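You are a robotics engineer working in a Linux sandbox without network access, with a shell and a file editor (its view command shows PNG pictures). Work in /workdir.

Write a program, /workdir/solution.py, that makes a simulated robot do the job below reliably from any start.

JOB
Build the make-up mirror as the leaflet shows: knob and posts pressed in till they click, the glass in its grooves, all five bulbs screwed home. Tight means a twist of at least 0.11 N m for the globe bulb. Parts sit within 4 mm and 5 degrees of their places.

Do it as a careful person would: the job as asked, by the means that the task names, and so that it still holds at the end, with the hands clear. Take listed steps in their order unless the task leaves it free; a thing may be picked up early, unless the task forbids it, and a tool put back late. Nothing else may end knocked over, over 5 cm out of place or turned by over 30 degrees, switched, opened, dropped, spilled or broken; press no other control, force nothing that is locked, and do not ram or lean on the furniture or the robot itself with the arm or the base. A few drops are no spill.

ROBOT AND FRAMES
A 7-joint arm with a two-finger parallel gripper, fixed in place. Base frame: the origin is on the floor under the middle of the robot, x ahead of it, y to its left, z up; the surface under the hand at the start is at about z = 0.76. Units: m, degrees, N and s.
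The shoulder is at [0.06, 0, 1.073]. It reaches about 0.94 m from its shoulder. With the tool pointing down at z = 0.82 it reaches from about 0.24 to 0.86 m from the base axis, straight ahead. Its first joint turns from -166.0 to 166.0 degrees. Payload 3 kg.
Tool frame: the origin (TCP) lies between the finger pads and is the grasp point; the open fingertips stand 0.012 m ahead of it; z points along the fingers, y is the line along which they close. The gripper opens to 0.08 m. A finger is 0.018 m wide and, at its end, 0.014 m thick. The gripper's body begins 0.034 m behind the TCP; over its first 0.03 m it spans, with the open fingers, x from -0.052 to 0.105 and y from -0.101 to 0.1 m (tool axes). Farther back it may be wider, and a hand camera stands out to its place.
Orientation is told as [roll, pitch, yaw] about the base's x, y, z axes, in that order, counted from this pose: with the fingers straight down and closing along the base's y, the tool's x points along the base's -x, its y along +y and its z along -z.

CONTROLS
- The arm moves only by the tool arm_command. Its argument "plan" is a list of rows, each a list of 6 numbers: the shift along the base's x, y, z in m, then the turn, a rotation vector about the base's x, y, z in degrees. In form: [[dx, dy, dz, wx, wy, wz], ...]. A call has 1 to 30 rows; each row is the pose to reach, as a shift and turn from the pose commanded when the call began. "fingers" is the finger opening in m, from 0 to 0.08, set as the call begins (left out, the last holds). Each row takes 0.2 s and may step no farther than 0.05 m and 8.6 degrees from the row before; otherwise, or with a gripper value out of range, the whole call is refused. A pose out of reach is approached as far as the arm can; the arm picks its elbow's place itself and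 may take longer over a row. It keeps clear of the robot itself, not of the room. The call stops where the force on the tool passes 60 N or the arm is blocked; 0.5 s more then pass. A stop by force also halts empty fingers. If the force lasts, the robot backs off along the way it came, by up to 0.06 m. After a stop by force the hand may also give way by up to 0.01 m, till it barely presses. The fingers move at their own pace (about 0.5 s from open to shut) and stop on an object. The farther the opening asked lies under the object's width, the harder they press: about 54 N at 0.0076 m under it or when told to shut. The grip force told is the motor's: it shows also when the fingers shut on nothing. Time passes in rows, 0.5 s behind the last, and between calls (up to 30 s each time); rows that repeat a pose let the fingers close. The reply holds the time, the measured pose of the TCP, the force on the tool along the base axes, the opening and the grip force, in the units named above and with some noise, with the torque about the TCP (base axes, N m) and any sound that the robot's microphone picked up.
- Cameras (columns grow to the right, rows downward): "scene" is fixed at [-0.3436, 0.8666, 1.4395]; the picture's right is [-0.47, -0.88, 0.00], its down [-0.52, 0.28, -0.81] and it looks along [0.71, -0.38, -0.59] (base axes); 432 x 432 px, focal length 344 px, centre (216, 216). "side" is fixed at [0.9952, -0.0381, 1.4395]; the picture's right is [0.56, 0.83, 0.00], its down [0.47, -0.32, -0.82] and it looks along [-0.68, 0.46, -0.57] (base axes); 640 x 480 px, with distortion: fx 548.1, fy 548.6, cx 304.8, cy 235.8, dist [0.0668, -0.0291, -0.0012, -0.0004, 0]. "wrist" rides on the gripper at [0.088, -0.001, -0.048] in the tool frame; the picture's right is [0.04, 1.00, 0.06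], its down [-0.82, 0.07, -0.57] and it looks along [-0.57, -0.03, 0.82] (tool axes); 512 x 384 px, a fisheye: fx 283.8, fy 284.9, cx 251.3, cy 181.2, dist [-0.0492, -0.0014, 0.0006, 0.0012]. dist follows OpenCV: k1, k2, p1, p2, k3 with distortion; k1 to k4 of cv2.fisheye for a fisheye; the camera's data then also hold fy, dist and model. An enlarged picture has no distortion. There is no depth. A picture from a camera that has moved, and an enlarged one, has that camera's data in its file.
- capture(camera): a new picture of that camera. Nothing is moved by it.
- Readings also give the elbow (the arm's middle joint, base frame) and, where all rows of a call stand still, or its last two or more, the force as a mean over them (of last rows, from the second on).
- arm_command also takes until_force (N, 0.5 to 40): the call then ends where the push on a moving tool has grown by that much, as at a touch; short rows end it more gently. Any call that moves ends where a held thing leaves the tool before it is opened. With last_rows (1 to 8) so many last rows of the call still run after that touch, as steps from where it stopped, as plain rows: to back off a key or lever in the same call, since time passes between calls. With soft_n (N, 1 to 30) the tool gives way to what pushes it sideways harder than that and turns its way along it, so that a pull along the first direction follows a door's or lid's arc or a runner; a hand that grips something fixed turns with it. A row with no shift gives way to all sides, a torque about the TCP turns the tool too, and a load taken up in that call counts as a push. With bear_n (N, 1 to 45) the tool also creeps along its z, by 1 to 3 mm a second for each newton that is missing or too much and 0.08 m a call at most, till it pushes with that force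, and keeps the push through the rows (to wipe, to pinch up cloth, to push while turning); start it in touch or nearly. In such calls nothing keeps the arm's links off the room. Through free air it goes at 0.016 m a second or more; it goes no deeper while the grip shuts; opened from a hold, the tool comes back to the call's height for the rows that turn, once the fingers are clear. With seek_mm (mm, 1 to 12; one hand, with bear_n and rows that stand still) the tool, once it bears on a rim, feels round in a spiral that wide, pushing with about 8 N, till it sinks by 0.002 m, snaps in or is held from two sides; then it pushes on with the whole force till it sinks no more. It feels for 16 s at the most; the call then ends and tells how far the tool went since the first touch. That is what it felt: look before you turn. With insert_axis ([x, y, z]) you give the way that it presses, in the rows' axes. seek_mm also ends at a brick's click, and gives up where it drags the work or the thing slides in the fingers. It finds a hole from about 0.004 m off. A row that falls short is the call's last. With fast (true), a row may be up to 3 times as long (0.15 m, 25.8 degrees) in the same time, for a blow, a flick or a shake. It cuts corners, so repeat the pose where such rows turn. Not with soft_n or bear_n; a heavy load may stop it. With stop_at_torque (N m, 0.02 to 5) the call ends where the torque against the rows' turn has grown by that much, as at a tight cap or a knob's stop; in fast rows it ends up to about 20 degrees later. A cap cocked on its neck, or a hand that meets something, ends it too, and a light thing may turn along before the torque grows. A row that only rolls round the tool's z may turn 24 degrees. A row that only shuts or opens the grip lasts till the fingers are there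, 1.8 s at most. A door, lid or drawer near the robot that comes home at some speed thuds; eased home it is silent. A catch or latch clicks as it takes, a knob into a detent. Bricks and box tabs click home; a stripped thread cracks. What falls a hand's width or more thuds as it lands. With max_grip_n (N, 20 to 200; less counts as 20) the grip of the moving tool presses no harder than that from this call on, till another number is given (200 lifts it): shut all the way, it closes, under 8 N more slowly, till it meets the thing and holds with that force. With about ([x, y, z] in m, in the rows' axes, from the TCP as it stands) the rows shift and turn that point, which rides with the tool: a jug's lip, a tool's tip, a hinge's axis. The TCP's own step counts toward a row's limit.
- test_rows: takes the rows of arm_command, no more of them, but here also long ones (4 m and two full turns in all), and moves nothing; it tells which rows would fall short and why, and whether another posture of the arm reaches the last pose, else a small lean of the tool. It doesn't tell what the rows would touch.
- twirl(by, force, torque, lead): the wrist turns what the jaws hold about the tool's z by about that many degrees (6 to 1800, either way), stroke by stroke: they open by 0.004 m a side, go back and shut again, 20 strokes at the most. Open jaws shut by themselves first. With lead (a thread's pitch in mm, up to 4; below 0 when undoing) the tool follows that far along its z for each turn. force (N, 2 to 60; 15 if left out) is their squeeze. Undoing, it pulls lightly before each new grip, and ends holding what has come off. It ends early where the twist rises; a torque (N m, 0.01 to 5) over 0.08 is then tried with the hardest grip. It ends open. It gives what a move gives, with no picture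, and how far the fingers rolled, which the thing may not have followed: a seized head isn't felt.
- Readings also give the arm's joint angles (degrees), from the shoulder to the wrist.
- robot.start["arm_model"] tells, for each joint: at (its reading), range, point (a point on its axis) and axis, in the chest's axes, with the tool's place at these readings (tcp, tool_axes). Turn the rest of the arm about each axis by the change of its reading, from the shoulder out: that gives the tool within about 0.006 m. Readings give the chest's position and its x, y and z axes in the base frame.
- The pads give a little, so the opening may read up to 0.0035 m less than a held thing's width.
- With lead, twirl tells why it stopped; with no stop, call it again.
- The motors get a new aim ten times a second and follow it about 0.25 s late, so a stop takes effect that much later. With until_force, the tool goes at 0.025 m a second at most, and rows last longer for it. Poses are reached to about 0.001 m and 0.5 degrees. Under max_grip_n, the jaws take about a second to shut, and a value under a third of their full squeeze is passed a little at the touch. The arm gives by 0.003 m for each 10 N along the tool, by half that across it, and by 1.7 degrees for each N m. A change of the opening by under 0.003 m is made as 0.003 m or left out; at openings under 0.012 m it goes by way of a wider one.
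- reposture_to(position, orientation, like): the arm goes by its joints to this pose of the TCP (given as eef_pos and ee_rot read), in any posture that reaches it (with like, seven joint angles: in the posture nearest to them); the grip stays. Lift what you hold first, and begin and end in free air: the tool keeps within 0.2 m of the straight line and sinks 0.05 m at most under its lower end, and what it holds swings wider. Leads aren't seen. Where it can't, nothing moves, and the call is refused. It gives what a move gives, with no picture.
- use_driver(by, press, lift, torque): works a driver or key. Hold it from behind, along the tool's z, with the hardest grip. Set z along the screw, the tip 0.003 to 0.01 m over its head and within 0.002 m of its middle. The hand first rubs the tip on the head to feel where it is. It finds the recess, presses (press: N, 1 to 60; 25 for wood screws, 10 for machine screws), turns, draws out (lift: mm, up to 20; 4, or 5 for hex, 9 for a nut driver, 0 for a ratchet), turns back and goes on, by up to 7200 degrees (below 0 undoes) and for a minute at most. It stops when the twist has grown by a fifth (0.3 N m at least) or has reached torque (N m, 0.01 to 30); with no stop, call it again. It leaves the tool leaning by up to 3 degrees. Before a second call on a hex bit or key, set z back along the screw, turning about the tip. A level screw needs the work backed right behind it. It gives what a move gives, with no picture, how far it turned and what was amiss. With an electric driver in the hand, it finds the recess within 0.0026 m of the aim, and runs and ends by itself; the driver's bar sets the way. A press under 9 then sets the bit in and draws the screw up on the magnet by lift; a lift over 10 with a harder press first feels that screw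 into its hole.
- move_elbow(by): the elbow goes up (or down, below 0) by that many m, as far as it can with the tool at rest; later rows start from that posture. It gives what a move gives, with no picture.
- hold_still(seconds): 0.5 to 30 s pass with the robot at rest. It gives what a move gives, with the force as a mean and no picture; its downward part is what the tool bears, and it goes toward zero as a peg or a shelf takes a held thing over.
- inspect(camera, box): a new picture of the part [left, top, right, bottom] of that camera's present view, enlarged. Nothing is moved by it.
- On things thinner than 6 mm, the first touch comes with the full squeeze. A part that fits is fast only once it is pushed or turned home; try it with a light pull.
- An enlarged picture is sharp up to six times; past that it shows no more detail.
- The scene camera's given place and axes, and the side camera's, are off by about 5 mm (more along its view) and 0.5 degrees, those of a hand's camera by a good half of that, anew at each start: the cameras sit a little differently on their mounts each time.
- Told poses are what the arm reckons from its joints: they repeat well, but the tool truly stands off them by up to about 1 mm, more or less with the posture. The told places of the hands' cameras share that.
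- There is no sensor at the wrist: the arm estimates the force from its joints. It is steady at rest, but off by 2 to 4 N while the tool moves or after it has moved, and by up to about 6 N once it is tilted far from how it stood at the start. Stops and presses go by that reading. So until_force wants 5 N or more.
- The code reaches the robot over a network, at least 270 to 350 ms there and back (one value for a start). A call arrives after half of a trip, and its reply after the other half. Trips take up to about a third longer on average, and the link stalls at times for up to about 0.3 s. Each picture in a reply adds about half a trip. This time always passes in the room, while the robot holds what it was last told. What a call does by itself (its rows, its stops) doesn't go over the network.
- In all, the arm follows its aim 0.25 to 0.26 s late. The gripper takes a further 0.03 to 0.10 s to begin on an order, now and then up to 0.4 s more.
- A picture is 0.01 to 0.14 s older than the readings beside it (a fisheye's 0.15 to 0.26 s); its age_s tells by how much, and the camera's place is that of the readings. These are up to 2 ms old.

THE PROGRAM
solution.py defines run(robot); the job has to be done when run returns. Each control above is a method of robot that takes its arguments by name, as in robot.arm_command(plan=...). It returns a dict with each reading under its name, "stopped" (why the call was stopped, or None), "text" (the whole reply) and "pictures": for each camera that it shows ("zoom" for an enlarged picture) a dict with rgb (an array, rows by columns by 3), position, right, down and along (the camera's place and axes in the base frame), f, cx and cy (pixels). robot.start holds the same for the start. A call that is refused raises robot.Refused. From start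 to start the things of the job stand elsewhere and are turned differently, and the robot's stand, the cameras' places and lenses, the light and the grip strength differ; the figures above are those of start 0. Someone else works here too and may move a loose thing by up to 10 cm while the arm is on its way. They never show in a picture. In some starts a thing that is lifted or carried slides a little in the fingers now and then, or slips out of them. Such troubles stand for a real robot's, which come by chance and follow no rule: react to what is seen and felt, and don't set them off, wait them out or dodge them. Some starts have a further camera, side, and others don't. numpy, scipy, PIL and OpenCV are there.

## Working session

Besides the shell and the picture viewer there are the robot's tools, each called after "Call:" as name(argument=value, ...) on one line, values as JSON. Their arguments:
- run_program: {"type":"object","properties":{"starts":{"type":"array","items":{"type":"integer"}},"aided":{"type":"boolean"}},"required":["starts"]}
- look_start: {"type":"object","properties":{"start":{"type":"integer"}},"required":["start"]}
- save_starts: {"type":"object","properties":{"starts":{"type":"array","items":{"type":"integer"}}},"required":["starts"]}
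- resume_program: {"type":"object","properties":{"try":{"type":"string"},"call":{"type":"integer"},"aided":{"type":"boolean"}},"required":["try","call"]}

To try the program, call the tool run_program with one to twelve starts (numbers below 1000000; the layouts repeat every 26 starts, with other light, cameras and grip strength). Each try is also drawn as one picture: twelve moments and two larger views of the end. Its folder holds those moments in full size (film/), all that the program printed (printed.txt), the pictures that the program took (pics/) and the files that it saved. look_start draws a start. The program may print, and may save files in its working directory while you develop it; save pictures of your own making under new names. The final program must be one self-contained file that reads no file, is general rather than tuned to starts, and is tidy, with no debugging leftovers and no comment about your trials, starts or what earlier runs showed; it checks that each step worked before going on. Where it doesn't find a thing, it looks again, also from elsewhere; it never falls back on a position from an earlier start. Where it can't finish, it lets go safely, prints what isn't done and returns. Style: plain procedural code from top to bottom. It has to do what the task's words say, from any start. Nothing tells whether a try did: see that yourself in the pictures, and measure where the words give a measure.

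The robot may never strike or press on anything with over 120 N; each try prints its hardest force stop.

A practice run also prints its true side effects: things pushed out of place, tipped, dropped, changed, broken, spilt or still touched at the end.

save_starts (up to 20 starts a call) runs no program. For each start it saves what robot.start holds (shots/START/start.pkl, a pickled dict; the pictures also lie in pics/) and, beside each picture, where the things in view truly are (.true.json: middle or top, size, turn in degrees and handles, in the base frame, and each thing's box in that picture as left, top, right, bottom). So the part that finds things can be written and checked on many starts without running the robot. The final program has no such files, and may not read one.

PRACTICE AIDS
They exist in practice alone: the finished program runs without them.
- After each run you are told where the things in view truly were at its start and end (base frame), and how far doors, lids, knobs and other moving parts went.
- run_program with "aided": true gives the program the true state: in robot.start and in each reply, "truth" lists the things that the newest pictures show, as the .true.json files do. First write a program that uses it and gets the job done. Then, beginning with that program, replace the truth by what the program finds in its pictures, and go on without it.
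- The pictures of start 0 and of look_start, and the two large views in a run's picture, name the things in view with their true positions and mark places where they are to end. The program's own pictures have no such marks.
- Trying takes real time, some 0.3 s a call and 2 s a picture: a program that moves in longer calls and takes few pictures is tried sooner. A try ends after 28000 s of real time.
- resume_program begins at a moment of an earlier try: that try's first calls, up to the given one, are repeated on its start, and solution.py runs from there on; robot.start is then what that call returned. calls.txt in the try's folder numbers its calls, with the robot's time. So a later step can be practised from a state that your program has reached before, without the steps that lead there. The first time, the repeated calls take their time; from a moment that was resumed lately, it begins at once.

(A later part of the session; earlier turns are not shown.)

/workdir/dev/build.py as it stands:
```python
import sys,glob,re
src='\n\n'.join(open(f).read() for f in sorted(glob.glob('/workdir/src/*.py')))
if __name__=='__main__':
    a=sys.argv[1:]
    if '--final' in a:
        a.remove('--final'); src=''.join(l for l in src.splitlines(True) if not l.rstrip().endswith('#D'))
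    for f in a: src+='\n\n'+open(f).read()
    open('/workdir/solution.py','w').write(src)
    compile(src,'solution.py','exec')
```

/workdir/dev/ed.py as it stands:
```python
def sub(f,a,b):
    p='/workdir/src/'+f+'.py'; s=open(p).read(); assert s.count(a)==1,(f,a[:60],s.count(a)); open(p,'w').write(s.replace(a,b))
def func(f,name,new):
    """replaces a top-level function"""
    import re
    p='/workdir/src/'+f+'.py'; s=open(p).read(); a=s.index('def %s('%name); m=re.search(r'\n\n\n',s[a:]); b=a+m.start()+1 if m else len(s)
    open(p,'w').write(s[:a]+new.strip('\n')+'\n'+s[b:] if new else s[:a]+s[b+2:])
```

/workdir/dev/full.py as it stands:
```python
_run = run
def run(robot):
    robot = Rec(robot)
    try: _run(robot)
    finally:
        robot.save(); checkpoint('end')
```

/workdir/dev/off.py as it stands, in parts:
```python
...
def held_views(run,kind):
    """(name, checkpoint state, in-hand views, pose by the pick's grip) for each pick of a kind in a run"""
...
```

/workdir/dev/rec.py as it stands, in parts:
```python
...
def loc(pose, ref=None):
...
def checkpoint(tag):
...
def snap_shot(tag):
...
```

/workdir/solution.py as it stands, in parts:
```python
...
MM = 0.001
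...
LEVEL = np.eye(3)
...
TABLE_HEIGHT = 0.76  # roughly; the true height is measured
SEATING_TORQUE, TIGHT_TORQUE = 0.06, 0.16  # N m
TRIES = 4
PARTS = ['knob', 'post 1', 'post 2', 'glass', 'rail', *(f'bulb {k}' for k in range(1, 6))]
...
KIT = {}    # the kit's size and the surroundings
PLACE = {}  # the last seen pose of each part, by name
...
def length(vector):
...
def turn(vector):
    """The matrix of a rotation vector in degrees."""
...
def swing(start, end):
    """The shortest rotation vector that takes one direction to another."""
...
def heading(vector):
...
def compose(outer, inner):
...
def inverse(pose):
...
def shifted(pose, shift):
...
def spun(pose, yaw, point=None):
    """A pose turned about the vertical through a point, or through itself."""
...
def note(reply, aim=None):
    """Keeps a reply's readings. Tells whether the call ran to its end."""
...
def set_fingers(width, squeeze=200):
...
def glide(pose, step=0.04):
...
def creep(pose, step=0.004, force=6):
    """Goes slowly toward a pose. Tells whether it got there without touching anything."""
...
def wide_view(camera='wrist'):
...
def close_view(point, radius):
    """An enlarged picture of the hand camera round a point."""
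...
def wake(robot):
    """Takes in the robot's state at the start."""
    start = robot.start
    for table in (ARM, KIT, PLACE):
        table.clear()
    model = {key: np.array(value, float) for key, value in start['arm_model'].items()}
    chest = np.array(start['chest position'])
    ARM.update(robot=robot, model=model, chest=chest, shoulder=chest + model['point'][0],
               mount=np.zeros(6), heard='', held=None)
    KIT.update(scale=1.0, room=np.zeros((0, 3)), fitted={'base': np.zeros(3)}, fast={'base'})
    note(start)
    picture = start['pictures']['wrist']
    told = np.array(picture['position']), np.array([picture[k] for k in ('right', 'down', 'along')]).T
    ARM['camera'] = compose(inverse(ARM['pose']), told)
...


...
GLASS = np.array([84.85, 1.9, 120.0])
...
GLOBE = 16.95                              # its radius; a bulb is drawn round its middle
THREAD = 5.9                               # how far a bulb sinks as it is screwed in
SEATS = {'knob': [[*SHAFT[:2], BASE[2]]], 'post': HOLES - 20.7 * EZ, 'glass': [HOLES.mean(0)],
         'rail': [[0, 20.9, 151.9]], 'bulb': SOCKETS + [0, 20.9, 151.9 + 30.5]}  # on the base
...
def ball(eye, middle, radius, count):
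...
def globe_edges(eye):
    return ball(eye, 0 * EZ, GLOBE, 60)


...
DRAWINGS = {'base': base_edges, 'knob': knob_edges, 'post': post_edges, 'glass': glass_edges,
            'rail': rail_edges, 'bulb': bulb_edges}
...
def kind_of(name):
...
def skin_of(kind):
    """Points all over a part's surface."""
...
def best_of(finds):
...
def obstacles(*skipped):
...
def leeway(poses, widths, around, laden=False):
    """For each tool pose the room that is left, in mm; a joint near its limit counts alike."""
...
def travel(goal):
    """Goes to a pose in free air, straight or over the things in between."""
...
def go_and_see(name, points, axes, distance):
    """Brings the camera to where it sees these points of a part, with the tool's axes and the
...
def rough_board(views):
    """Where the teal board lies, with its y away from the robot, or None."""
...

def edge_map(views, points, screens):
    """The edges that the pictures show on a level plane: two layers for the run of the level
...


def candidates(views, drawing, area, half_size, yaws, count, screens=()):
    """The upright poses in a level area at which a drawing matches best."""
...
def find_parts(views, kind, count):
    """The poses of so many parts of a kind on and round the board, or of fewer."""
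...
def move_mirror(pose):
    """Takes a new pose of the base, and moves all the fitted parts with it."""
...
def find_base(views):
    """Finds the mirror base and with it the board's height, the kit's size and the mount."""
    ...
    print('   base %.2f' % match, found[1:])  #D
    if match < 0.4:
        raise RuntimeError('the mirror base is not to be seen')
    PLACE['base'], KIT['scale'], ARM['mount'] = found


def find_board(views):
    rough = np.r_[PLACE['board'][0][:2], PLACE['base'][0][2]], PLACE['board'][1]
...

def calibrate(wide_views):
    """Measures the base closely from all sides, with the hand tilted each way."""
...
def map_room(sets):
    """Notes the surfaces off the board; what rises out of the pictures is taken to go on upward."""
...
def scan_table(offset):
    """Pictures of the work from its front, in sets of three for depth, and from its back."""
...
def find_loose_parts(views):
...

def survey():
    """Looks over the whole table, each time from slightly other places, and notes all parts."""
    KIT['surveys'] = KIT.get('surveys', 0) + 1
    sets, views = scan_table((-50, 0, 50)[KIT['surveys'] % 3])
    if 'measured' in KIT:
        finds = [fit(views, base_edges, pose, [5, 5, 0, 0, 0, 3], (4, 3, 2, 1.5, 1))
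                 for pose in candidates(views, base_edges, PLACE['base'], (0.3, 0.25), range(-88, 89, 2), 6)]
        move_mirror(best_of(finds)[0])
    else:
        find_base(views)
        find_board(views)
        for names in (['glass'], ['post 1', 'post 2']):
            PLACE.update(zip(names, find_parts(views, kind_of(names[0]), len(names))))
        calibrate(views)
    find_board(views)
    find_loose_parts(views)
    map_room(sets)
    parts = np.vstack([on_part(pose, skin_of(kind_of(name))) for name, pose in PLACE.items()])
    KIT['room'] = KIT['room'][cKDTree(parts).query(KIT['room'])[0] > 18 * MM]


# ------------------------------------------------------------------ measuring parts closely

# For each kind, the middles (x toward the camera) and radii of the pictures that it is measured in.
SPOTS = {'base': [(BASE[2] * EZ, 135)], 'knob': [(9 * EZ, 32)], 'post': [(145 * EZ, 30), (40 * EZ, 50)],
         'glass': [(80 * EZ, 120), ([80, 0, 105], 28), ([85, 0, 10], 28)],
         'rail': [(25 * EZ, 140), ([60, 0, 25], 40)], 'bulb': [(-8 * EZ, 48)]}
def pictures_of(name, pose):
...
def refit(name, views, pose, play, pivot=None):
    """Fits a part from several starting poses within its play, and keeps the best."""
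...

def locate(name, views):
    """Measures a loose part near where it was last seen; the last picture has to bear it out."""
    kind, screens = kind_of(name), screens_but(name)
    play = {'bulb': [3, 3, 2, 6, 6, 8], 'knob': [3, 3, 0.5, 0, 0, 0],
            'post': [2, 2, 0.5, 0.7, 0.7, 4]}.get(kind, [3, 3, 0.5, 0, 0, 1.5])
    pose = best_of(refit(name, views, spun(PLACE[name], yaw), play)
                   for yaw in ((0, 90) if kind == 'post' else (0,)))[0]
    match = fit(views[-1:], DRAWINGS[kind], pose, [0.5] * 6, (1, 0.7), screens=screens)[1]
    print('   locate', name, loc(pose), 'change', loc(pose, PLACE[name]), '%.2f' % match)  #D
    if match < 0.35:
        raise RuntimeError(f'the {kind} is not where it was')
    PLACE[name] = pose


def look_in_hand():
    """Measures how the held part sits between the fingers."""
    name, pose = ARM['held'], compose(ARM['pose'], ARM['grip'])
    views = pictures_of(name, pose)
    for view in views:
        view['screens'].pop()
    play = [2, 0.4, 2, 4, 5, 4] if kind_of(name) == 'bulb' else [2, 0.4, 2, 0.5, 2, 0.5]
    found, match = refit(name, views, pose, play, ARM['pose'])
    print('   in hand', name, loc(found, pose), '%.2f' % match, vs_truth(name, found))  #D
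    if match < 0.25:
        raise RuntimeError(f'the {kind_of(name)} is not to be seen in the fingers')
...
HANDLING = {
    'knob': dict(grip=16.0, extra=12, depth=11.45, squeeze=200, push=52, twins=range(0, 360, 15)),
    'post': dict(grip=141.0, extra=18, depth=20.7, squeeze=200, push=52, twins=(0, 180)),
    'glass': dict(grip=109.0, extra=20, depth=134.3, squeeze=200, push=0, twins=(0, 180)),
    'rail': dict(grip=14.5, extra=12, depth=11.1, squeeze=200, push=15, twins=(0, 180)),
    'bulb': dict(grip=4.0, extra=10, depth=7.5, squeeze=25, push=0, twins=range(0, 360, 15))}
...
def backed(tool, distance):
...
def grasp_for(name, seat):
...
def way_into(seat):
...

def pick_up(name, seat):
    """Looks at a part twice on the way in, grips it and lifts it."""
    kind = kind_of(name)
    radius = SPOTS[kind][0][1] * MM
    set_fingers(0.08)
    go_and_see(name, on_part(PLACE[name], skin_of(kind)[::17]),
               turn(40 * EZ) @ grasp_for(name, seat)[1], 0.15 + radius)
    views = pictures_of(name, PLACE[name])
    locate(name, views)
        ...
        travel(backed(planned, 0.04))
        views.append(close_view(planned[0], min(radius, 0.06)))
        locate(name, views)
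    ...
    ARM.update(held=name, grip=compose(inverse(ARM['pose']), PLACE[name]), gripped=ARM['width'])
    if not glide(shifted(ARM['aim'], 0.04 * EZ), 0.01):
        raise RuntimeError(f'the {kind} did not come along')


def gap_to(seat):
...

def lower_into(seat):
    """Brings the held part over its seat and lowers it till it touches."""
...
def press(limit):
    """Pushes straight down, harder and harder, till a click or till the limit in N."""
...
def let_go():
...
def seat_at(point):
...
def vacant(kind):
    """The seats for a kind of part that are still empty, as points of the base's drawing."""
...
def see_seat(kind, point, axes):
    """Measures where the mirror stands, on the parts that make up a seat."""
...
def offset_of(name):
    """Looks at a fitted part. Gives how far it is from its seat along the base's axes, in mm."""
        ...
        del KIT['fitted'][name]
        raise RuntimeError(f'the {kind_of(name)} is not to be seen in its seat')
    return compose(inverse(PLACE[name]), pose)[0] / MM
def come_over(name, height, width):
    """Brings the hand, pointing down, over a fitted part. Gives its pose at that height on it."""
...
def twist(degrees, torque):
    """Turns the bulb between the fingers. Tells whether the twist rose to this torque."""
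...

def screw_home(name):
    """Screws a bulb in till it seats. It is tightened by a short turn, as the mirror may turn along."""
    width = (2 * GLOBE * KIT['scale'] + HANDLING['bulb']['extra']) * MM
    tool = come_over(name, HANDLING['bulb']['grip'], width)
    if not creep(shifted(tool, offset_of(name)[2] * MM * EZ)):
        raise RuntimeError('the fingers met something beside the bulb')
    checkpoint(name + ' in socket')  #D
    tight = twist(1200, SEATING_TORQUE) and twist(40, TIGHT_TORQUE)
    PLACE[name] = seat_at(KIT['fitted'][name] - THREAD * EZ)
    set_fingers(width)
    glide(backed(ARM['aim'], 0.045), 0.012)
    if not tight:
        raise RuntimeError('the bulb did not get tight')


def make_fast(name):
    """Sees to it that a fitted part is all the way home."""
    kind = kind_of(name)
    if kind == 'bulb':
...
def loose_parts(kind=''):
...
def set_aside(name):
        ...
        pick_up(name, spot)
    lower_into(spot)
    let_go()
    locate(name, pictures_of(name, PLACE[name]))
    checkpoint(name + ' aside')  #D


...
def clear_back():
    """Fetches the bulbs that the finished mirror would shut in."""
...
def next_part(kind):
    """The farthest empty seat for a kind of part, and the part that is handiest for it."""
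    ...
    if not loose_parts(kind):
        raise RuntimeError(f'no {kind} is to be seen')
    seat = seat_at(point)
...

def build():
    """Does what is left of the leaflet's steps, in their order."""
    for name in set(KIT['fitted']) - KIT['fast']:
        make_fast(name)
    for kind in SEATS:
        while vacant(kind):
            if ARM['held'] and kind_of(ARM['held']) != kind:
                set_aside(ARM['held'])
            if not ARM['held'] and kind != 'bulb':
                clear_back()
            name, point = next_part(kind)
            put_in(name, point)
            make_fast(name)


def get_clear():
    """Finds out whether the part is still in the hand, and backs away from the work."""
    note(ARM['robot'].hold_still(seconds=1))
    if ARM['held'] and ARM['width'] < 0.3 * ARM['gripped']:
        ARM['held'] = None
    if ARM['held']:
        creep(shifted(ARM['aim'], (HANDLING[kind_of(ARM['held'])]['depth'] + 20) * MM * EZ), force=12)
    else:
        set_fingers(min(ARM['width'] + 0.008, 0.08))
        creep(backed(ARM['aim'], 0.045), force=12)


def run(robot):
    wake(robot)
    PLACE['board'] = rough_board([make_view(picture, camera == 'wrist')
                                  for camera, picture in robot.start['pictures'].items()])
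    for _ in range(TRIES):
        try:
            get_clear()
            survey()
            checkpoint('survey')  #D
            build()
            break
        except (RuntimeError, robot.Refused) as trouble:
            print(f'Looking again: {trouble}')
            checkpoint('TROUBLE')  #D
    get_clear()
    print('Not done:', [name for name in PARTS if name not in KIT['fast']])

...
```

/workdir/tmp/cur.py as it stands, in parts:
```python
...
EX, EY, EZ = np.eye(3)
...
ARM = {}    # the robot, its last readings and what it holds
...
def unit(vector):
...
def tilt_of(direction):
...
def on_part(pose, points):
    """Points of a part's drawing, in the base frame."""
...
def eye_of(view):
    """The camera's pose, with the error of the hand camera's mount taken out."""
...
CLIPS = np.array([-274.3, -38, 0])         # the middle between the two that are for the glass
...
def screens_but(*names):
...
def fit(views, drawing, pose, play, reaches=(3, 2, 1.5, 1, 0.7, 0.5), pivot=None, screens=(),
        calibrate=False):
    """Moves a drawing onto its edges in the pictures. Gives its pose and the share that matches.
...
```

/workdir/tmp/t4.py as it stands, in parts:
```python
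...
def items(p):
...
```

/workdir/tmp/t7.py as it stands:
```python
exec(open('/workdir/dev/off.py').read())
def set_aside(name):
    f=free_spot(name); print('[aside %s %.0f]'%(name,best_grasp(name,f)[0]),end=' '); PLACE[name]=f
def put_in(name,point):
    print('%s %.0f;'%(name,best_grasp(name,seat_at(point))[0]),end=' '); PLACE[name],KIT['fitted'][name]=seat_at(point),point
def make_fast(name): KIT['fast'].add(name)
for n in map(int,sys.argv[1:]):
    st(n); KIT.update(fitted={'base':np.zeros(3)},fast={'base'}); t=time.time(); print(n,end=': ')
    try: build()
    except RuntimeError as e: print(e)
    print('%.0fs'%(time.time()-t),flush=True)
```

View /workdir/start0/pics/000_side.png

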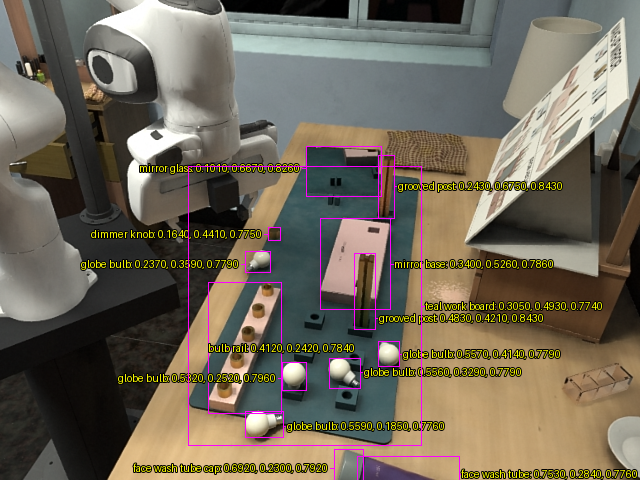

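```bash
cd /workdir && cp -r src bak/src_4 && python dev/tail.py runs/020_start5 0 8 | cut -c1-260; echo; python dev/tail.py runs/023_start5 0 60 | grep -v capture | cut -c1-250 | sed 's/insert_axis=\[0, 0, 1\]//; s/about=\[[^]]*\]//' | awk 'NR<8 || NR>26'
```

```text
1 arm_c until_force=8 rows=9 to=[ 0.  0. 12.  0.  0.  0.] | t264 [193.7 791.7 908.2] [0.3, -5.3, 45.6] F [-0.5, 0.0, 0.5] w22.4 stopped in row 5: the force on the tool changed by as much as was asked; the commanded pose now lies on the row's line, as far along
2 arm_c rows=1 to=[ 5.   5.1  3.9 -2.1  2.1  0. ] | t265 [198.9 797.1 908.4] [0.1, -2.7, 45.6] F [-3.0, 2.8, -8.8] w22.4  
3 arm_c rows=1 to=[ 4.9  5.1 -0.5 -2.1  2.1  0. ] | t266 [200.6 798.5 908.5] [0.0, -1.5, 45.6] F [-2.8, 1.4, -14.0] w22.3  
4 arm_c rows=1 to=[-1.9 -1.7  3.6  0.8 -0.3  0. ] | t267 [198.3 795.3 908.8] [0.3, -2.1, 45.9] F [-1.3, 5.2, -16.3] w22.3  
5 arm_c rows=1 to=[-5.  -5.1  0.1  2.1 -2.1 -0. ] | t269 [193.8 790.8 913.6] [0.7, -4.6, 45.9] F [-1.3, 4.3, -19.6] w22.4  
6 arm_c rows=1 to=[-5.  -5.1 -0.2  2.1 -2.1 -0. ] | t270 [187.5 785.9 914.2] [0.6, -7.1, 46.1] F [-1.7, 5.2, -16.6] w22.4  
7 arm_c rows=1 to=[-4.9 -5.1 -0.6  2.1 -2.1 -0. ] | t271 [184.2 781.2 913.1] [0.5, -10.1, 46.0] F [-1.4, 4.9, -14.4] w22.4  
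8 arm_c rows=1 to=[ 4.9  5.1  0.6 -2.1  2.1  0. ] | t272 [189.3 786.7 913.8] [0.5, -8.5, 45.8] F [-0.3, -1.3, -16.8] w22.4  

1 arm_c  bear_n=4  rows=30 to=[  0.    0.    0.   15.7 -15.4  -0.1] | t269 [159.1 755.5 905.7] [-0.3, -26.7, 46.5] F [2.6, -0.6, -4.8] w22.4  
3 arm_c  bear_n=6  rows=30 to=[  0.    0.    0.  -15.7  15.4   0.1] | t276 [195.9 794.1 910.4] [0.3, -5.6, 46.0] F [-4.0, 2.9, -6.2] w22.4  
5 arm_c  bear_n=8  rows=30 to=[  0.    0.    0.   15.7 -15.4  -0.1] | t284 [161.2 757.2 907.1] [-0.1, -26.5, 46.2] F [1.9, 0.2, -8.3] w22.4  
7 arm_c  bear_n=8  rows=30 to=[  0.    0.    0.  -15.7  15.4   0.1] | t291 [197.  794.9 911.7] [0.1, -5.7, 45.8] F [-1.3, 0.4, -7.0] w22.3  
9 arm_c  bear_n=8  rows=30 to=[  0.    0.    0.   15.7 -15.4  -0.1] | t299 [161.7 758.4 907.9] [-0.1, -26.7, 46.2] F [0.5, 1.6, -9.7] w22.4  
11 arm_c  bear_n=8  rows=30 to=[  0.    0.    0.  -15.7  15.4   0.1] | t306 [197.5 795.5 912.7] [0.2, -6.1, 45.7] F [-1.2, 2.9, -7.2] w22.3  
13 arm_c  bear_n=8  rows=30 to=[  0.    0.    0.   15.7 -15.4  -0.1] | t313 [162.5 759.4 908.8] [0.1, -26.5, 46.1] F [-0.7, 2.1, -9.0] w22.4  
53 arm_c  bear_n=8  rows=30 to=[  0.    0.    0.   15.7 -15.4  -0.1] | t463 [167.4 764.7 920.3] [0.7, -27.1, 45.7] F [0.9, 3.5, -8.3] w22.3  
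55 arm_c  bear_n=8  rows=30 to=[  0.    0.    0.  -15.7  15.4   0.1] | t470 [207.5 804.6 922.5] [0.3, -5.1, 45.5] F [-3.0, 0.1, -8.4] w22.4  
57 arm_c  bear_n=8  rows=30 to=[  0.    0.    0.   15.7 -15.4  -0.1] | t477 [167.9 764.4 949. ] [0.3, -27.4, 45.7] F [-0.9, 2.6, -3.1] w22.8  
59 inspect camera=wrist box=[153, 202, 335, 384]
60 inspect camera=wrist box=[154, 59, 323, 229]
```

```bash
cd /workdir && for s in 0 2 3 4; do grep -h "calibrate" runs/019_start$s/printed.txt | sed 's/.*calibrate//' | cut -c1-14; grep -h "gripped [35][0-9]\." runs/019_start$s/printed.txt | cut -c11-24 | tr '\n' ';'; echo; done
cat > tmp/t2.py <<'E'
exec(open('/workdir/dev/off.py').read())
for s in (0,2,3,4):
    run='019_start%d'%s
    for name,S,vs,pose in held_views(run,'bulb'):
        ARM['held']=name
        f,m=fit(vs,bulb_edges,pose,[2, 0.4, 2, 4, 5, 4],pivot=vs[0]['tool'],screens=screens_but(name)); ARM['held']=None
        g,m2=fit(vs,globe_edges,pose,[2, 0.4, 2, 0,0,0],pivot=vs[0]['tool'],screens=screens_but(name))
        e=eye_of(vs[0])[0]; d=unit(pose[0]-e); y=vs[0]['tool'][1][:,1]; A=np.array([d,y,np.cross(d,y)])
        print(run,name,'hand tilt %.0f'%tilt_of(-vs[0]['tool'][1][:,2]),'sight z %.2f'%d[2],A@(f[0]-pose[0])*1e3,'%.2f'%m,'globe only',A@(g[0]-pose[0])*1e3,'tip',A@(on_part(f,-32*EZ)-on_part(pose,-32*EZ))*1e3)
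E
python tmp/t2.py
```

```text
 0.72 0.998064
 39.8 of 39.6 ; 32.7 of 33.5 ; 32.7 of 33.5 ; 32.7 of 33.5 ; 32.7 of 33.3 ; 32.7 of 33.8 ;
 0.74 1.041913
 33.9 of 35.0 ; 33.9 of 35.0 ; 34.2 of 35.0 ;
 0.67 0.994457
 32.5 of 33.8 ; 39.5 of 39.5 ; 32.5 of 33.4 ; 32.5 of 33.3 ; 32.5 of 33.7 ;
 0.54 1.020006
 33.4 of 34.3 ; 33.4 of 34.4 ; 33.6 of 34.5 ; 33.4 of 34.2 ;
019_start0 bulb 3 hand tilt 10 sight z -0.31 [ 1.22  0.41 -0.19] 0.88 globe only [ 1.14  0.41 -0.21] tip [ 0.97  0.69 -0.27]
019_start0 bulb 1 hand tilt 51 sight z 0.38 [ 0.64  0.1  -0.09] 0.87 globe only [ 0.65  0.08 -0.08] tip [ 2.26  0.22 -0.71]
019_start0 bulb 4 hand tilt 53 sight z 0.38 [1.8  0.07 1.14] 0.87 globe only [1.58 0.04 1.09] tip [3.21 0.31 0.62]
019_start0 bulb 5 hand tilt 74 sight z 0.68 [0.23 0.29 0.3 ] 0.89 globe only [-0.01  0.25  0.26] tip [ 0.87  0.49 -0.27]
019_start0 bulb 2 hand tilt 70 sight z 0.63 [-0.89 -0.2  -0.71] 0.90 globe only [-0.82 -0.17 -0.72] tip [-1.35  0.13 -0.39]
019_start2 bulb 1 hand tilt 11 sight z -0.36 [ 0.63  0.06 -0.04] 0.90 globe only [ 0.51  0.07 -0.07] tip [ 0.5  -0.5  -0.09]
019_start2 bulb 2 hand tilt 41 sight z 0.16 [ 0.44  0.19 -0.18] 0.91 globe only [ 0.01  0.23 -0.27] tip [-0.64  0.13  0.  ]
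019_start2 bulb 5 hand tilt 41 sight z 0.15 [ 0.37  0.36 -0.13] 0.88 globe only [ 0.74  0.37 -0.05] tip [-0.78  0.37  0.07]
019_start3 bulb 2 hand tilt 10 sight z -0.38 [ 0.87  0.25 -0.37] 0.83 globe only [ 0.69  0.28 -0.42] tip [ 0.47  0.31 -0.54]
019_start3 bulb 3 hand tilt 62 sight z 0.49 [-0.26 -0.1  -0.3 ] 0.89 globe only [-0.61 -0.09 -0.39] tip [-0.56  0.09 -0.13]
019_start3 bulb 1 hand tilt 59 sight z 0.44 [ 1.7   0.17 -0.76] 0.78 globe only [ 1.41  0.18 -0.81] tip [ 1.96  0.13 -0.88]
019_start4 bulb 1 hand tilt 39 sight z 0.14 [ 1.06  0.24 -0.27] 0.86 globe only [ 0.88  0.25 -0.32] tip [-0.86  0.15  0.07]
019_start4 bulb 2 hand tilt 59 sight z 0.44 [ 1.17  0.11 -0.2 ] 0.78 globe only [ 1.4   0.05 -0.22] tip [ 1.91  0.29 -0.53]
019_start4 bulb 5 hand tilt 81 sight z 0.78 [ 0.93 -0.11 -0.05] 0.78 globe only [ 0.7  -0.09 -0.08] tip [ 1.62  0.03 -0.86]
```

```bash
cd /workdir && cat > tmp/e.py <<'E'
exec(open('/workdir/dev/ed.py').read())
sub('a_head',"SEATING_TORQUE, TIGHT_TORQUE = 0.06, 0.16  # N m\nTRIES = 4","SEATING_TORQUE, TIGHT_TORQUE = 0.06, 0.14  # N m\nTRIES = 6            # for each part")
sub('c_cam',"""    KIT.update(scale=1.0, room=np.zeros((0, 3)), fitted={'base': np.zeros(3)}, fast={'base'})
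""","""    KIT.update(scale=1.0, room=np.zeros((0, 3)), surveys=0, surveyed=False, measured=False, missing=[],
               fitted={'base': np.zeros(3)}, screwed=set(), fast={'base'}, wedged=False, clipped=False)
""")
sub('d_parts',"return ball(eye, 0 * EZ, GLOBE, 60)","return ball(eye, 0 * EZ, GLOBE - 0.1, 60)")
sub('g_find',"raise RuntimeError('the mirror base is not to be seen')","raise LookupError('the mirror base is not to be seen')")
sub('g_find',"def edge_map(","""def look_for_board():
    \"\"\"Finds the board in the fixed cameras' pictures, or else by looking round with the hand.\"\"\"
    views = [wide_view(camera) for camera in ARM['robot'].start['pictures']]
    here = ARM['aim']
    for yaw in (30, 60, 0, -40, -80, 0):
        board = rough_board(views)
        if board:
            PLACE['board'] = board
            return
        if not glide(spun(shifted(here, (TABLE_HEIGHT + 0.4 - here[0][2]) * EZ), yaw, ARM['shoulder']), 0.02):
            break
        views.append(wide_view())
    raise LookupError('the work board is not to be seen')


def edge_map(""")
func('g_find','survey','''
def survey():
    """Looks over the whole table, each time from slightly other places, and notes all parts."""
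    KIT.update(surveys=KIT['surveys'] + 1, surveyed=False)
    if not KIT['measured']:
        look_for_board()
    sets, views = scan_table((-50, 0, 50)[KIT['surveys'] % 3])
    if KIT['measured']:
        find_mirror(views)
    else:
        find_base(views)
        find_board(views)
        for names in (['glass'], ['post 1', 'post 2']):
            PLACE.update(zip(names, find_parts(views, kind_of(names[0]), len(names))))
        calibrate(views)
    find_board(views)
    find_loose_parts(views)
    map_room(sets)
    parts = np.vstack([on_part(pose, skin_of(kind_of(name))) for name, pose in PLACE.items()])
    KIT['room'] = KIT['room'][cKDTree(parts).query(KIT['room'])[0] > 18 * MM]
    missed, KIT['missing'] = KIT['missing'], [name for name in PARTS if name not in PLACE]
    if len(KIT['missing']) > len(missed):
        raise LookupError('not to be seen: ' + ', '.join(KIT['missing']))
    KIT['surveyed'] = True
''')
sub('g_find',"def find_board(views):","""def find_mirror(views):
    \"\"\"Finds the base again, with all that is fitted to it.\"\"\"
    pose, match = best_of(
        fit(views, base_edges, pose, [5, 5, 0, 0, 0, 3], (4, 3, 2, 1.5, 1))
        for pose in candidates(views, base_edges, PLACE['base'], (0.3, 0.25), range(-88, 89, 2), 6))
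    print('   mirror', loc(pose), '%.2f' % match)  #D
    if match < 0.3:
        raise LookupError('the mirror is not to be seen')
    move_mirror(pose)


def find_board(views):""")

func('h_hand','locate','''
def locate(name, views):
    """Measures a loose part near where it was last seen; the last picture has to bear it out."""
    kind, screens = kind_of(name), screens_but(name)
    play = {'bulb': [3, 3, 2, 6, 6, 8], 'knob': [3, 3, 0.5, 0, 0, 0],
            'post': [2, 2, 1, 0.7, 0.7, 4]}.get(kind, [3, 3, 0.5, 0, 0, 1.5])
    pivot = None
    if kind == 'glass' and KIT['clipped']:  # it may lean in its clips
        play[3], pivot = 2.5, (on_part(PLACE[name], GLASS[2] * EZ), PLACE[name][1])
    pose = best_of(refit(name, views, spun(PLACE[name], yaw), play, pivot)
                   for yaw in ((0, 90) if kind == 'post' else (0,)))[0]
    match = fit(views[-1:], DRAWINGS[kind], pose, [0.5] * 6, (1, 0.7), screens=screens)[1]
    print('   locate', name, loc(pose), 'change', loc(pose, PLACE[name]), '%.2f' % match)  #D
    if match < 0.35:
        raise LookupError(f'the {kind} is not where it was')
    PLACE[name] = pose


def face(name, axes):
    """Brings the camera to where it sees the whole of a part."""
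    kind = kind_of(name)
    set_fingers(0.08)
    go_and_see(name, on_part(PLACE[name], skin_of(kind)[::17]), axes, 0.15 + SPOTS[kind][0][1] * MM)
''')
sub('h_hand',"""    kind = kind_of(name)
    radius = SPOTS[kind][0][1] * MM
    set_fingers(0.08)
    go_and_see(name, on_part(PLACE[name], skin_of(kind)[::17]),
               turn(40 * EZ) @ grasp_for(name, seat)[1], 0.15 + radius)
""","""    kind = kind_of(name)
    face(name, turn(40 * EZ) @ grasp_for(name, seat)[1])
""")
sub('h_hand',"views.append(close_view(planned[0], min(radius, 0.06)))","views.append(close_view(planned[0], min(SPOTS[kind][0][1] * MM, 0.06)))")
sub('h_hand','''def pick_up(name, seat):
    """Looks at a part twice on the way in, grips it and lifts it."""''','''def take_hold(name, seat):
    """Looks at a part twice on the way in and grips it."""''')
sub('h_hand',"""    if not glide(shifted(ARM['aim'], 0.04 * EZ), 0.01):
        raise RuntimeError(f'the {kind} did not come along')
""","""

def pull_up(height):
    \"\"\"Raises the held part, too gently to lift the board. Tells whether it came along.\"\"\"
    goal = shifted(ARM['aim'], height * EZ)
    came = creep(goal, 1.5 * MM, 8) or creep(goal, 1.5 * MM, 8)
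    check_hold()
    return came


def rock_loose():
    \"\"\"Walks a wedged post out of its holder, by rocking it about its foot under a light pull.\"\"\"
    tool, post = ARM['pose'], compose(ARM['pose'], ARM['grip'])
    foot, shares = on_part(post, 7 * EZ), (1 - np.cos(np.linspace(0, np.pi, 31)[1:])) / 2
    for sway in (angle * post[1][:, 1] for angle in (22, -22, 16, -16, 11, -11)):
        spins = [turn(share * sway) for share in shares[9::5]]
        poses = [(foot + spin @ (tool[0] - foot), spin @ tool[1]) for spin in spins]
        if leeway(poses, ARM['width'], obstacles()).min() > 2:
            break
    else:
        return False
    print('   rocking', sway)  #D
    for stroke in range(70):
        rows = [[0, 0, 0, *((-1) ** stroke * share * sway).tolist()] for share in shares]
        about = ARM['aim'][1] @ tool[1].T @ (foot - tool[0])
        note(ARM['robot'].arm_command(plan=rows, about=about.tolist(), bear_n=8, insert_axis=[0, 0, 1]))
        check_hold()
        if ARM['pose'][0][2] > tool[0][2] + 0.03:
            print('   free after', stroke)  #D
            return True
    return False


def pick_up(name, seat):
    take_hold(name, seat)
    if pull_up(0.024):
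        glide(shifted(ARM['aim'], 0.016 * EZ), 0.01)
    elif kind_of(name) == 'post' and KIT['clipped'] and rock_loose():
        look_in_hand()
        checkpoint('rocked')  #D
        survey()
    else:
        KIT['wedged'] |= kind_of(name) == 'post'
        creep(compose(PLACE[name], inverse(ARM['grip'])), 1.5 * MM)
        let_go()
        raise RuntimeError(f'the {kind_of(name)} is stuck')
""")
sub('h_hand','''def take_hold(''','''def check_hold():
    if ARM['width'] < 0.3 * ARM['gripped']:
        raise LookupError(f"the {kind_of(ARM['held'])} has slipped out of the fingers")


def take_hold(''')
func('h_hand','lower_into','''
def hover_over(seat, depth):
    """Brings the held part over a seat and measures it there. Gives its pose in that seat."""
    seat = way_into(seat)
    travel(compose(shifted(seat, (depth + 0.015) * EZ), inverse(ARM['grip'])))
    look_in_hand()
    return seat


def lower_into(seat, depth):
    """Lowers the held part till it rests in its seat, and feels for the way in where it meets the rim."""
    tool, ARM['heard'] = compose(seat, inverse(ARM['grip'])), ''
    glide(shifted(tool, (depth + 0.010) * EZ), 0.01)
    creep(shifted(tool, (depth + 0.003) * EZ))
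    miss = (compose(ARM['pose'], ARM['grip'])[0] - seat[0]) * [1, 1, 0]
    snap_shot('hover')  #D
    if depth and not creep(shifted(tool, (depth - 0.005) * EZ - 0.5 * miss), 0.002):
        check_hold()
        print('   on the rim at %.1f' % gap_to(seat))  #D
        note(ARM['robot'].arm_command(plan=[[0] * 6] * 3, bear_n=10, seek_mm=3, insert_axis=[0, 0, -1]))
        print('   sought', loc(compose(ARM['pose'], ARM['grip']), seat))  #D
    if gap_to(seat) < 12 or creep(shifted(ARM['aim'], -(gap_to(seat) - 3) * MM * EZ)):
        creep(shifted(ARM['aim'], -(gap_to(seat) + 6) * MM * EZ), 0.002)
    check_hold()
    print('   lowered', ARM['held'], 'miss', miss * 1000, loc(compose(ARM['pose'], ARM['grip']), seat), ARM['force'], ARM['heard'])  #D
    snap_shot('lowered')  #D
    if abs(gap_to(seat)) > 4 and 'snap' not in ARM['heard']:
        raise RuntimeError(f"the {kind_of(ARM['held'])} did not go all the way down")


def feel_into(seat, depth):
    """Lowers the held bulb into its socket, lightly, as a push could lever the rail off its posts.
    Where it meets the rim, it tries again a little to each side."""
    tool = compose(seat, inverse(ARM['grip']))
    sides = turn(heading(tool[1][:, 1]) * EZ)[:, :2] * MM
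    for aside in ((0, 0), (0, 1.5), (0, -1.5), (1.5, 0), (-1.5, 0), (0, 3), (0, -3)):
        aim = shifted(tool, sides @ aside)
        glide(shifted(aim, (depth + 0.003) * EZ), 0.005)
        miss = (ARM['pose'][0] - aim[0]) * [1, 1, 0]
        creep(shifted(aim, -0.5 * miss), 1.5 * MM)
        check_hold()
        print('   felt', aside, loc(compose(ARM['pose'], ARM['grip']), seat), ARM['force'])  #D
        if gap_to(seat) < 3.3:
            return
    raise RuntimeError('the bulb did not go into its socket')
''')

sub('i_steps',"""        if match < 0.4:
            raise RuntimeError('the mirror is not where it was')""","""        if match < 0.5:
            raise LookupError('the mirror is not where it was')""")
func('i_steps','put_in','''
def see_rail(socket, play):
    """Measures the mirror once more, on the rail round a socket, from where the hand is.
    Tells whether enough of it showed."""
    views = [close_view(socket, radius) for radius in (0.11, 0.05)]
    pose, match = refit('rail', views, PLACE['rail'], play, (socket, LEVEL))
    print('   rail', loc(pose, PLACE['rail']), '%.2f' % match)  #D
    if match > 0.55:
        base = compose(pose, compose(inverse(PLACE['rail']), PLACE['base']))
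        move_mirror((np.r_[base[0][:2], PLACE['base'][0][2]], base[1]))
    return match > 0.55


def put_in(name, point):
    """Takes a part to its seat, and presses it home if it is one that clicks."""
    kind = kind_of(name)
    depth = HANDLING[kind]['depth'] * KIT['scale'] * MM
    if not ARM['held']:
        pick_up(name, seat_at(point))
        checkpoint(name + ' held')  #D
    axes = way_into(seat_at(point))[1] @ ARM['grip'][1].T
    see_seat(kind, point, turn((kind == 'bulb') * swing(axes[:, 2], -EZ)) @ axes)
    seat = hover_over(seat_at(point), depth)
    if kind == 'bulb':
        see_rail(seat_at(point - 30 * EZ)[0], [0.9, 0.9, 0.9, 0, 0, 0.3])
        feel_into((seat_at(point)[0], seat[1]), depth)
    else:
        lower_into(seat, depth)
    if HANDLING[kind]['push']:
        press(HANDLING[kind]['push'])
    let_go()
    PLACE[name], KIT['fitted'][name] = seat_at(point), point
''')
sub('i_steps',"raise RuntimeError(f'the {kind_of(name)} is not to be seen in its seat')","raise LookupError(f'the {kind_of(name)} is not to be seen in its seat')")
func('i_steps','screw_home','''
def screw_home(name):
    """Screws a bulb in till it seats. It is tightened by a short turn, as the mirror may turn along."""
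    width = (2 * GLOBE * KIT['scale'] + HANDLING['bulb']['extra']) * MM
    tool = come_over(name, HANDLING['bulb']['grip'], width)
    if not creep(shifted(tool, offset_of(name)[2] * MM * EZ)):
        raise RuntimeError('the fingers met something beside the bulb')
    checkpoint(name + ' in socket')  #D
    if name in KIT['screwed'] or any(twist(degrees, SEATING_TORQUE) for degrees in (1080, 540, 360)):
        KIT['screwed'].add(name)
        PLACE[name] = seat_at(KIT['fitted'][name] - THREAD * EZ)
    tight = name in KIT['screwed'] and twist(30, TIGHT_TORQUE)
    set_fingers(width)
    glide(backed(ARM['aim'], 0.07), 0.015)
    see_rail(on_part(PLACE[name], -30 * EZ), [1, 1, 0.5, 0, 0, 3])
    if not tight:
        raise RuntimeError('the bulb did not get tight')
''')

sub('j_room',"""    lower_into(spot)
    let_go()
    locate(name, pictures_of(name, PLACE[name]))
    checkpoint(name + ' aside')  #D
""","""    lower_into(hover_over(spot, 0), 0)
    let_go()
    locate(name, pictures_of(name, PLACE[name]))
    checkpoint(name + ' aside')  #D


def clip_glass():
    \"\"\"Stands the glass in its clips, where a jolt of the board cannot topple it.\"\"\"
    clips, depth = (on_part(PLACE['board'], CLIPS), PLACE['board'][1]), 22 * KIT['scale'] * MM
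    if not ARM['held']:
        for name in loose_parts('bulb'):
            if np.all(np.abs(compose(inverse(clips), PLACE[name])[0]) < (GLASS + 40) * MM):
                set_aside(name)
        pick_up('glass', clips)
    tops = on_part(clips, [[-56, 0, 23], [56, 0, 23]])
    go_and_see('clips', tops, way_into(clips)[1] @ ARM['grip'][1].T, 0.24)
    clips, match = refit('clips', [close_view(top, 0.035) for top in tops], clips, [3, 3, 0.3, 0, 0, 1.5])
    print('   clips', loc(clips, PLACE['board']), '%.2f' % match)  #D
    if match < 0.3:
        raise LookupError('the clips are not where they were')
    lower_into(hover_over(clips, depth), depth)
    let_go()
    KIT['clipped'] = True
    locate('glass', pictures_of('glass', PLACE['glass']))
    checkpoint('glass clipped')  #D
""")

sub('k_run',"raise RuntimeError(f'no {kind} is to be seen')","raise LookupError(f'no {kind} is to be seen')")
func('k_run','build','''
def build():
    """Does what is left of the leaflet's steps, in their order."""
    for name in set(KIT['fitted']) - KIT['fast']:
        face(name, ARM['aim'][1])
        make_fast(name)
    if KIT['wedged'] and not KIT['clipped'] and vacant('post') and ARM['held'] in (None, 'glass'):
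        clip_glass()
    for kind in SEATS:
        while vacant(kind):
            if ARM['held'] and kind_of(ARM['held']) != kind:
                set_aside(ARM['held'])
            if not ARM['held'] and kind != 'bulb':
                clear_back()
            name, point = next_part(kind)
            put_in(name, point)
            make_fast(name)


def note_loss():
    """A part that slipped out right over a seat is looked for there first."""
    name, ARM['held'], KIT['surveyed'] = ARM['held'], None, False
    for point in vacant(kind_of(name)):
        if length((compose(ARM['pose'], ARM['grip'])[0] - seat_at(point)[0])[:2]) < 5 * MM:
            PLACE[name], KIT['fitted'][name] = seat_at(point), point
''')
func('k_run','get_clear','''
def get_clear():
    """Finds out whether a part is still in the hand, and backs away from the work."""
    note(ARM['robot'].hold_still(seconds=1))
    if ARM['held'] and ARM['width'] < 0.3 * ARM['gripped']:
        note_loss()
    if not ARM['held']:
        set_fingers(min(ARM['width'] + 0.008, 0.08))
    for _ in range(8 if ARM['held'] else 3):
        if not PLACE or leeway([ARM['aim']], ARM['width'], obstacles(), bool(ARM['held']))[0] > 12:
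            break
        creep(shifted(ARM['aim'], 0.02 * (EZ if ARM['held'] else -ARM['aim'][1][:, 2])), 0.002, 8)


def withdraw(home):
    """Puts down what is still in the hand and goes back to where the arm began."""
    try:
        get_clear()
        if ARM['held']:
            set_aside(ARM['held'])
        if PLACE:
            travel(home)
    except (LookupError, RuntimeError, ARM['robot'].Refused) as trouble:
        print(f'While withdrawing: {trouble}')
        if ARM['held']:
            creep(shifted(ARM['aim'], (TABLE_HEIGHT - ARM['aim'][0][2]) * EZ))
            let_go()
''')
func('k_run','run','''
def run(robot):
    wake(robot)
    home, troubles = shifted(ARM['pose'], 0.08 * EZ), 0
    while troubles < TRIES:
        done = len(KIT['fast'])
        try:
            if troubles:
                get_clear()
            if not KIT['surveyed']:
                survey()
                checkpoint('survey')  #D
            if ARM['held'] and troubles == TRIES // 2:  # for a new grip
                set_aside(ARM['held'])
            build()
            break
        except (LookupError, RuntimeError, robot.Refused) as trouble:
            print(f'Trouble: {trouble}')
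            if type(trouble) in (KeyError, IndexError): import traceback; print(traceback.format_exc())  #D
            checkpoint('TROUBLE')  #D
            troubles = 1 if len(KIT['fast']) > done else troubles + 1
            if isinstance(trouble, LookupError) or troubles % 2 == 0:
                KIT['surveyed'] = False
    withdraw(home)
    undone = [name for name in PARTS if name not in KIT['fast']]
    print('Not done: ' + ', '.join(undone) if undone else 'The mirror is built.')
''')
E
python tmp/e.py && python dev/build.py dev/rec.py dev/full.py && python -m pyflakes solution.py 2>/dev/null | head; sed -i "s/KIT.update(fitted={'base':np.zeros(3)},fast={'base'})/KIT.update(fitted={'base':np.zeros(3)},fast={'base'},wedged=False,clipped=False)/" tmp/t7.py; timeout 500 python tmp/t7.py 0
```

```text
0: knob 6; post 2 1; post 1 1; glass 2; rail 3; bulb 2 2; bulb 1 5; bulb 3 7; bulb 5 7; bulb 4 12; 51s
```

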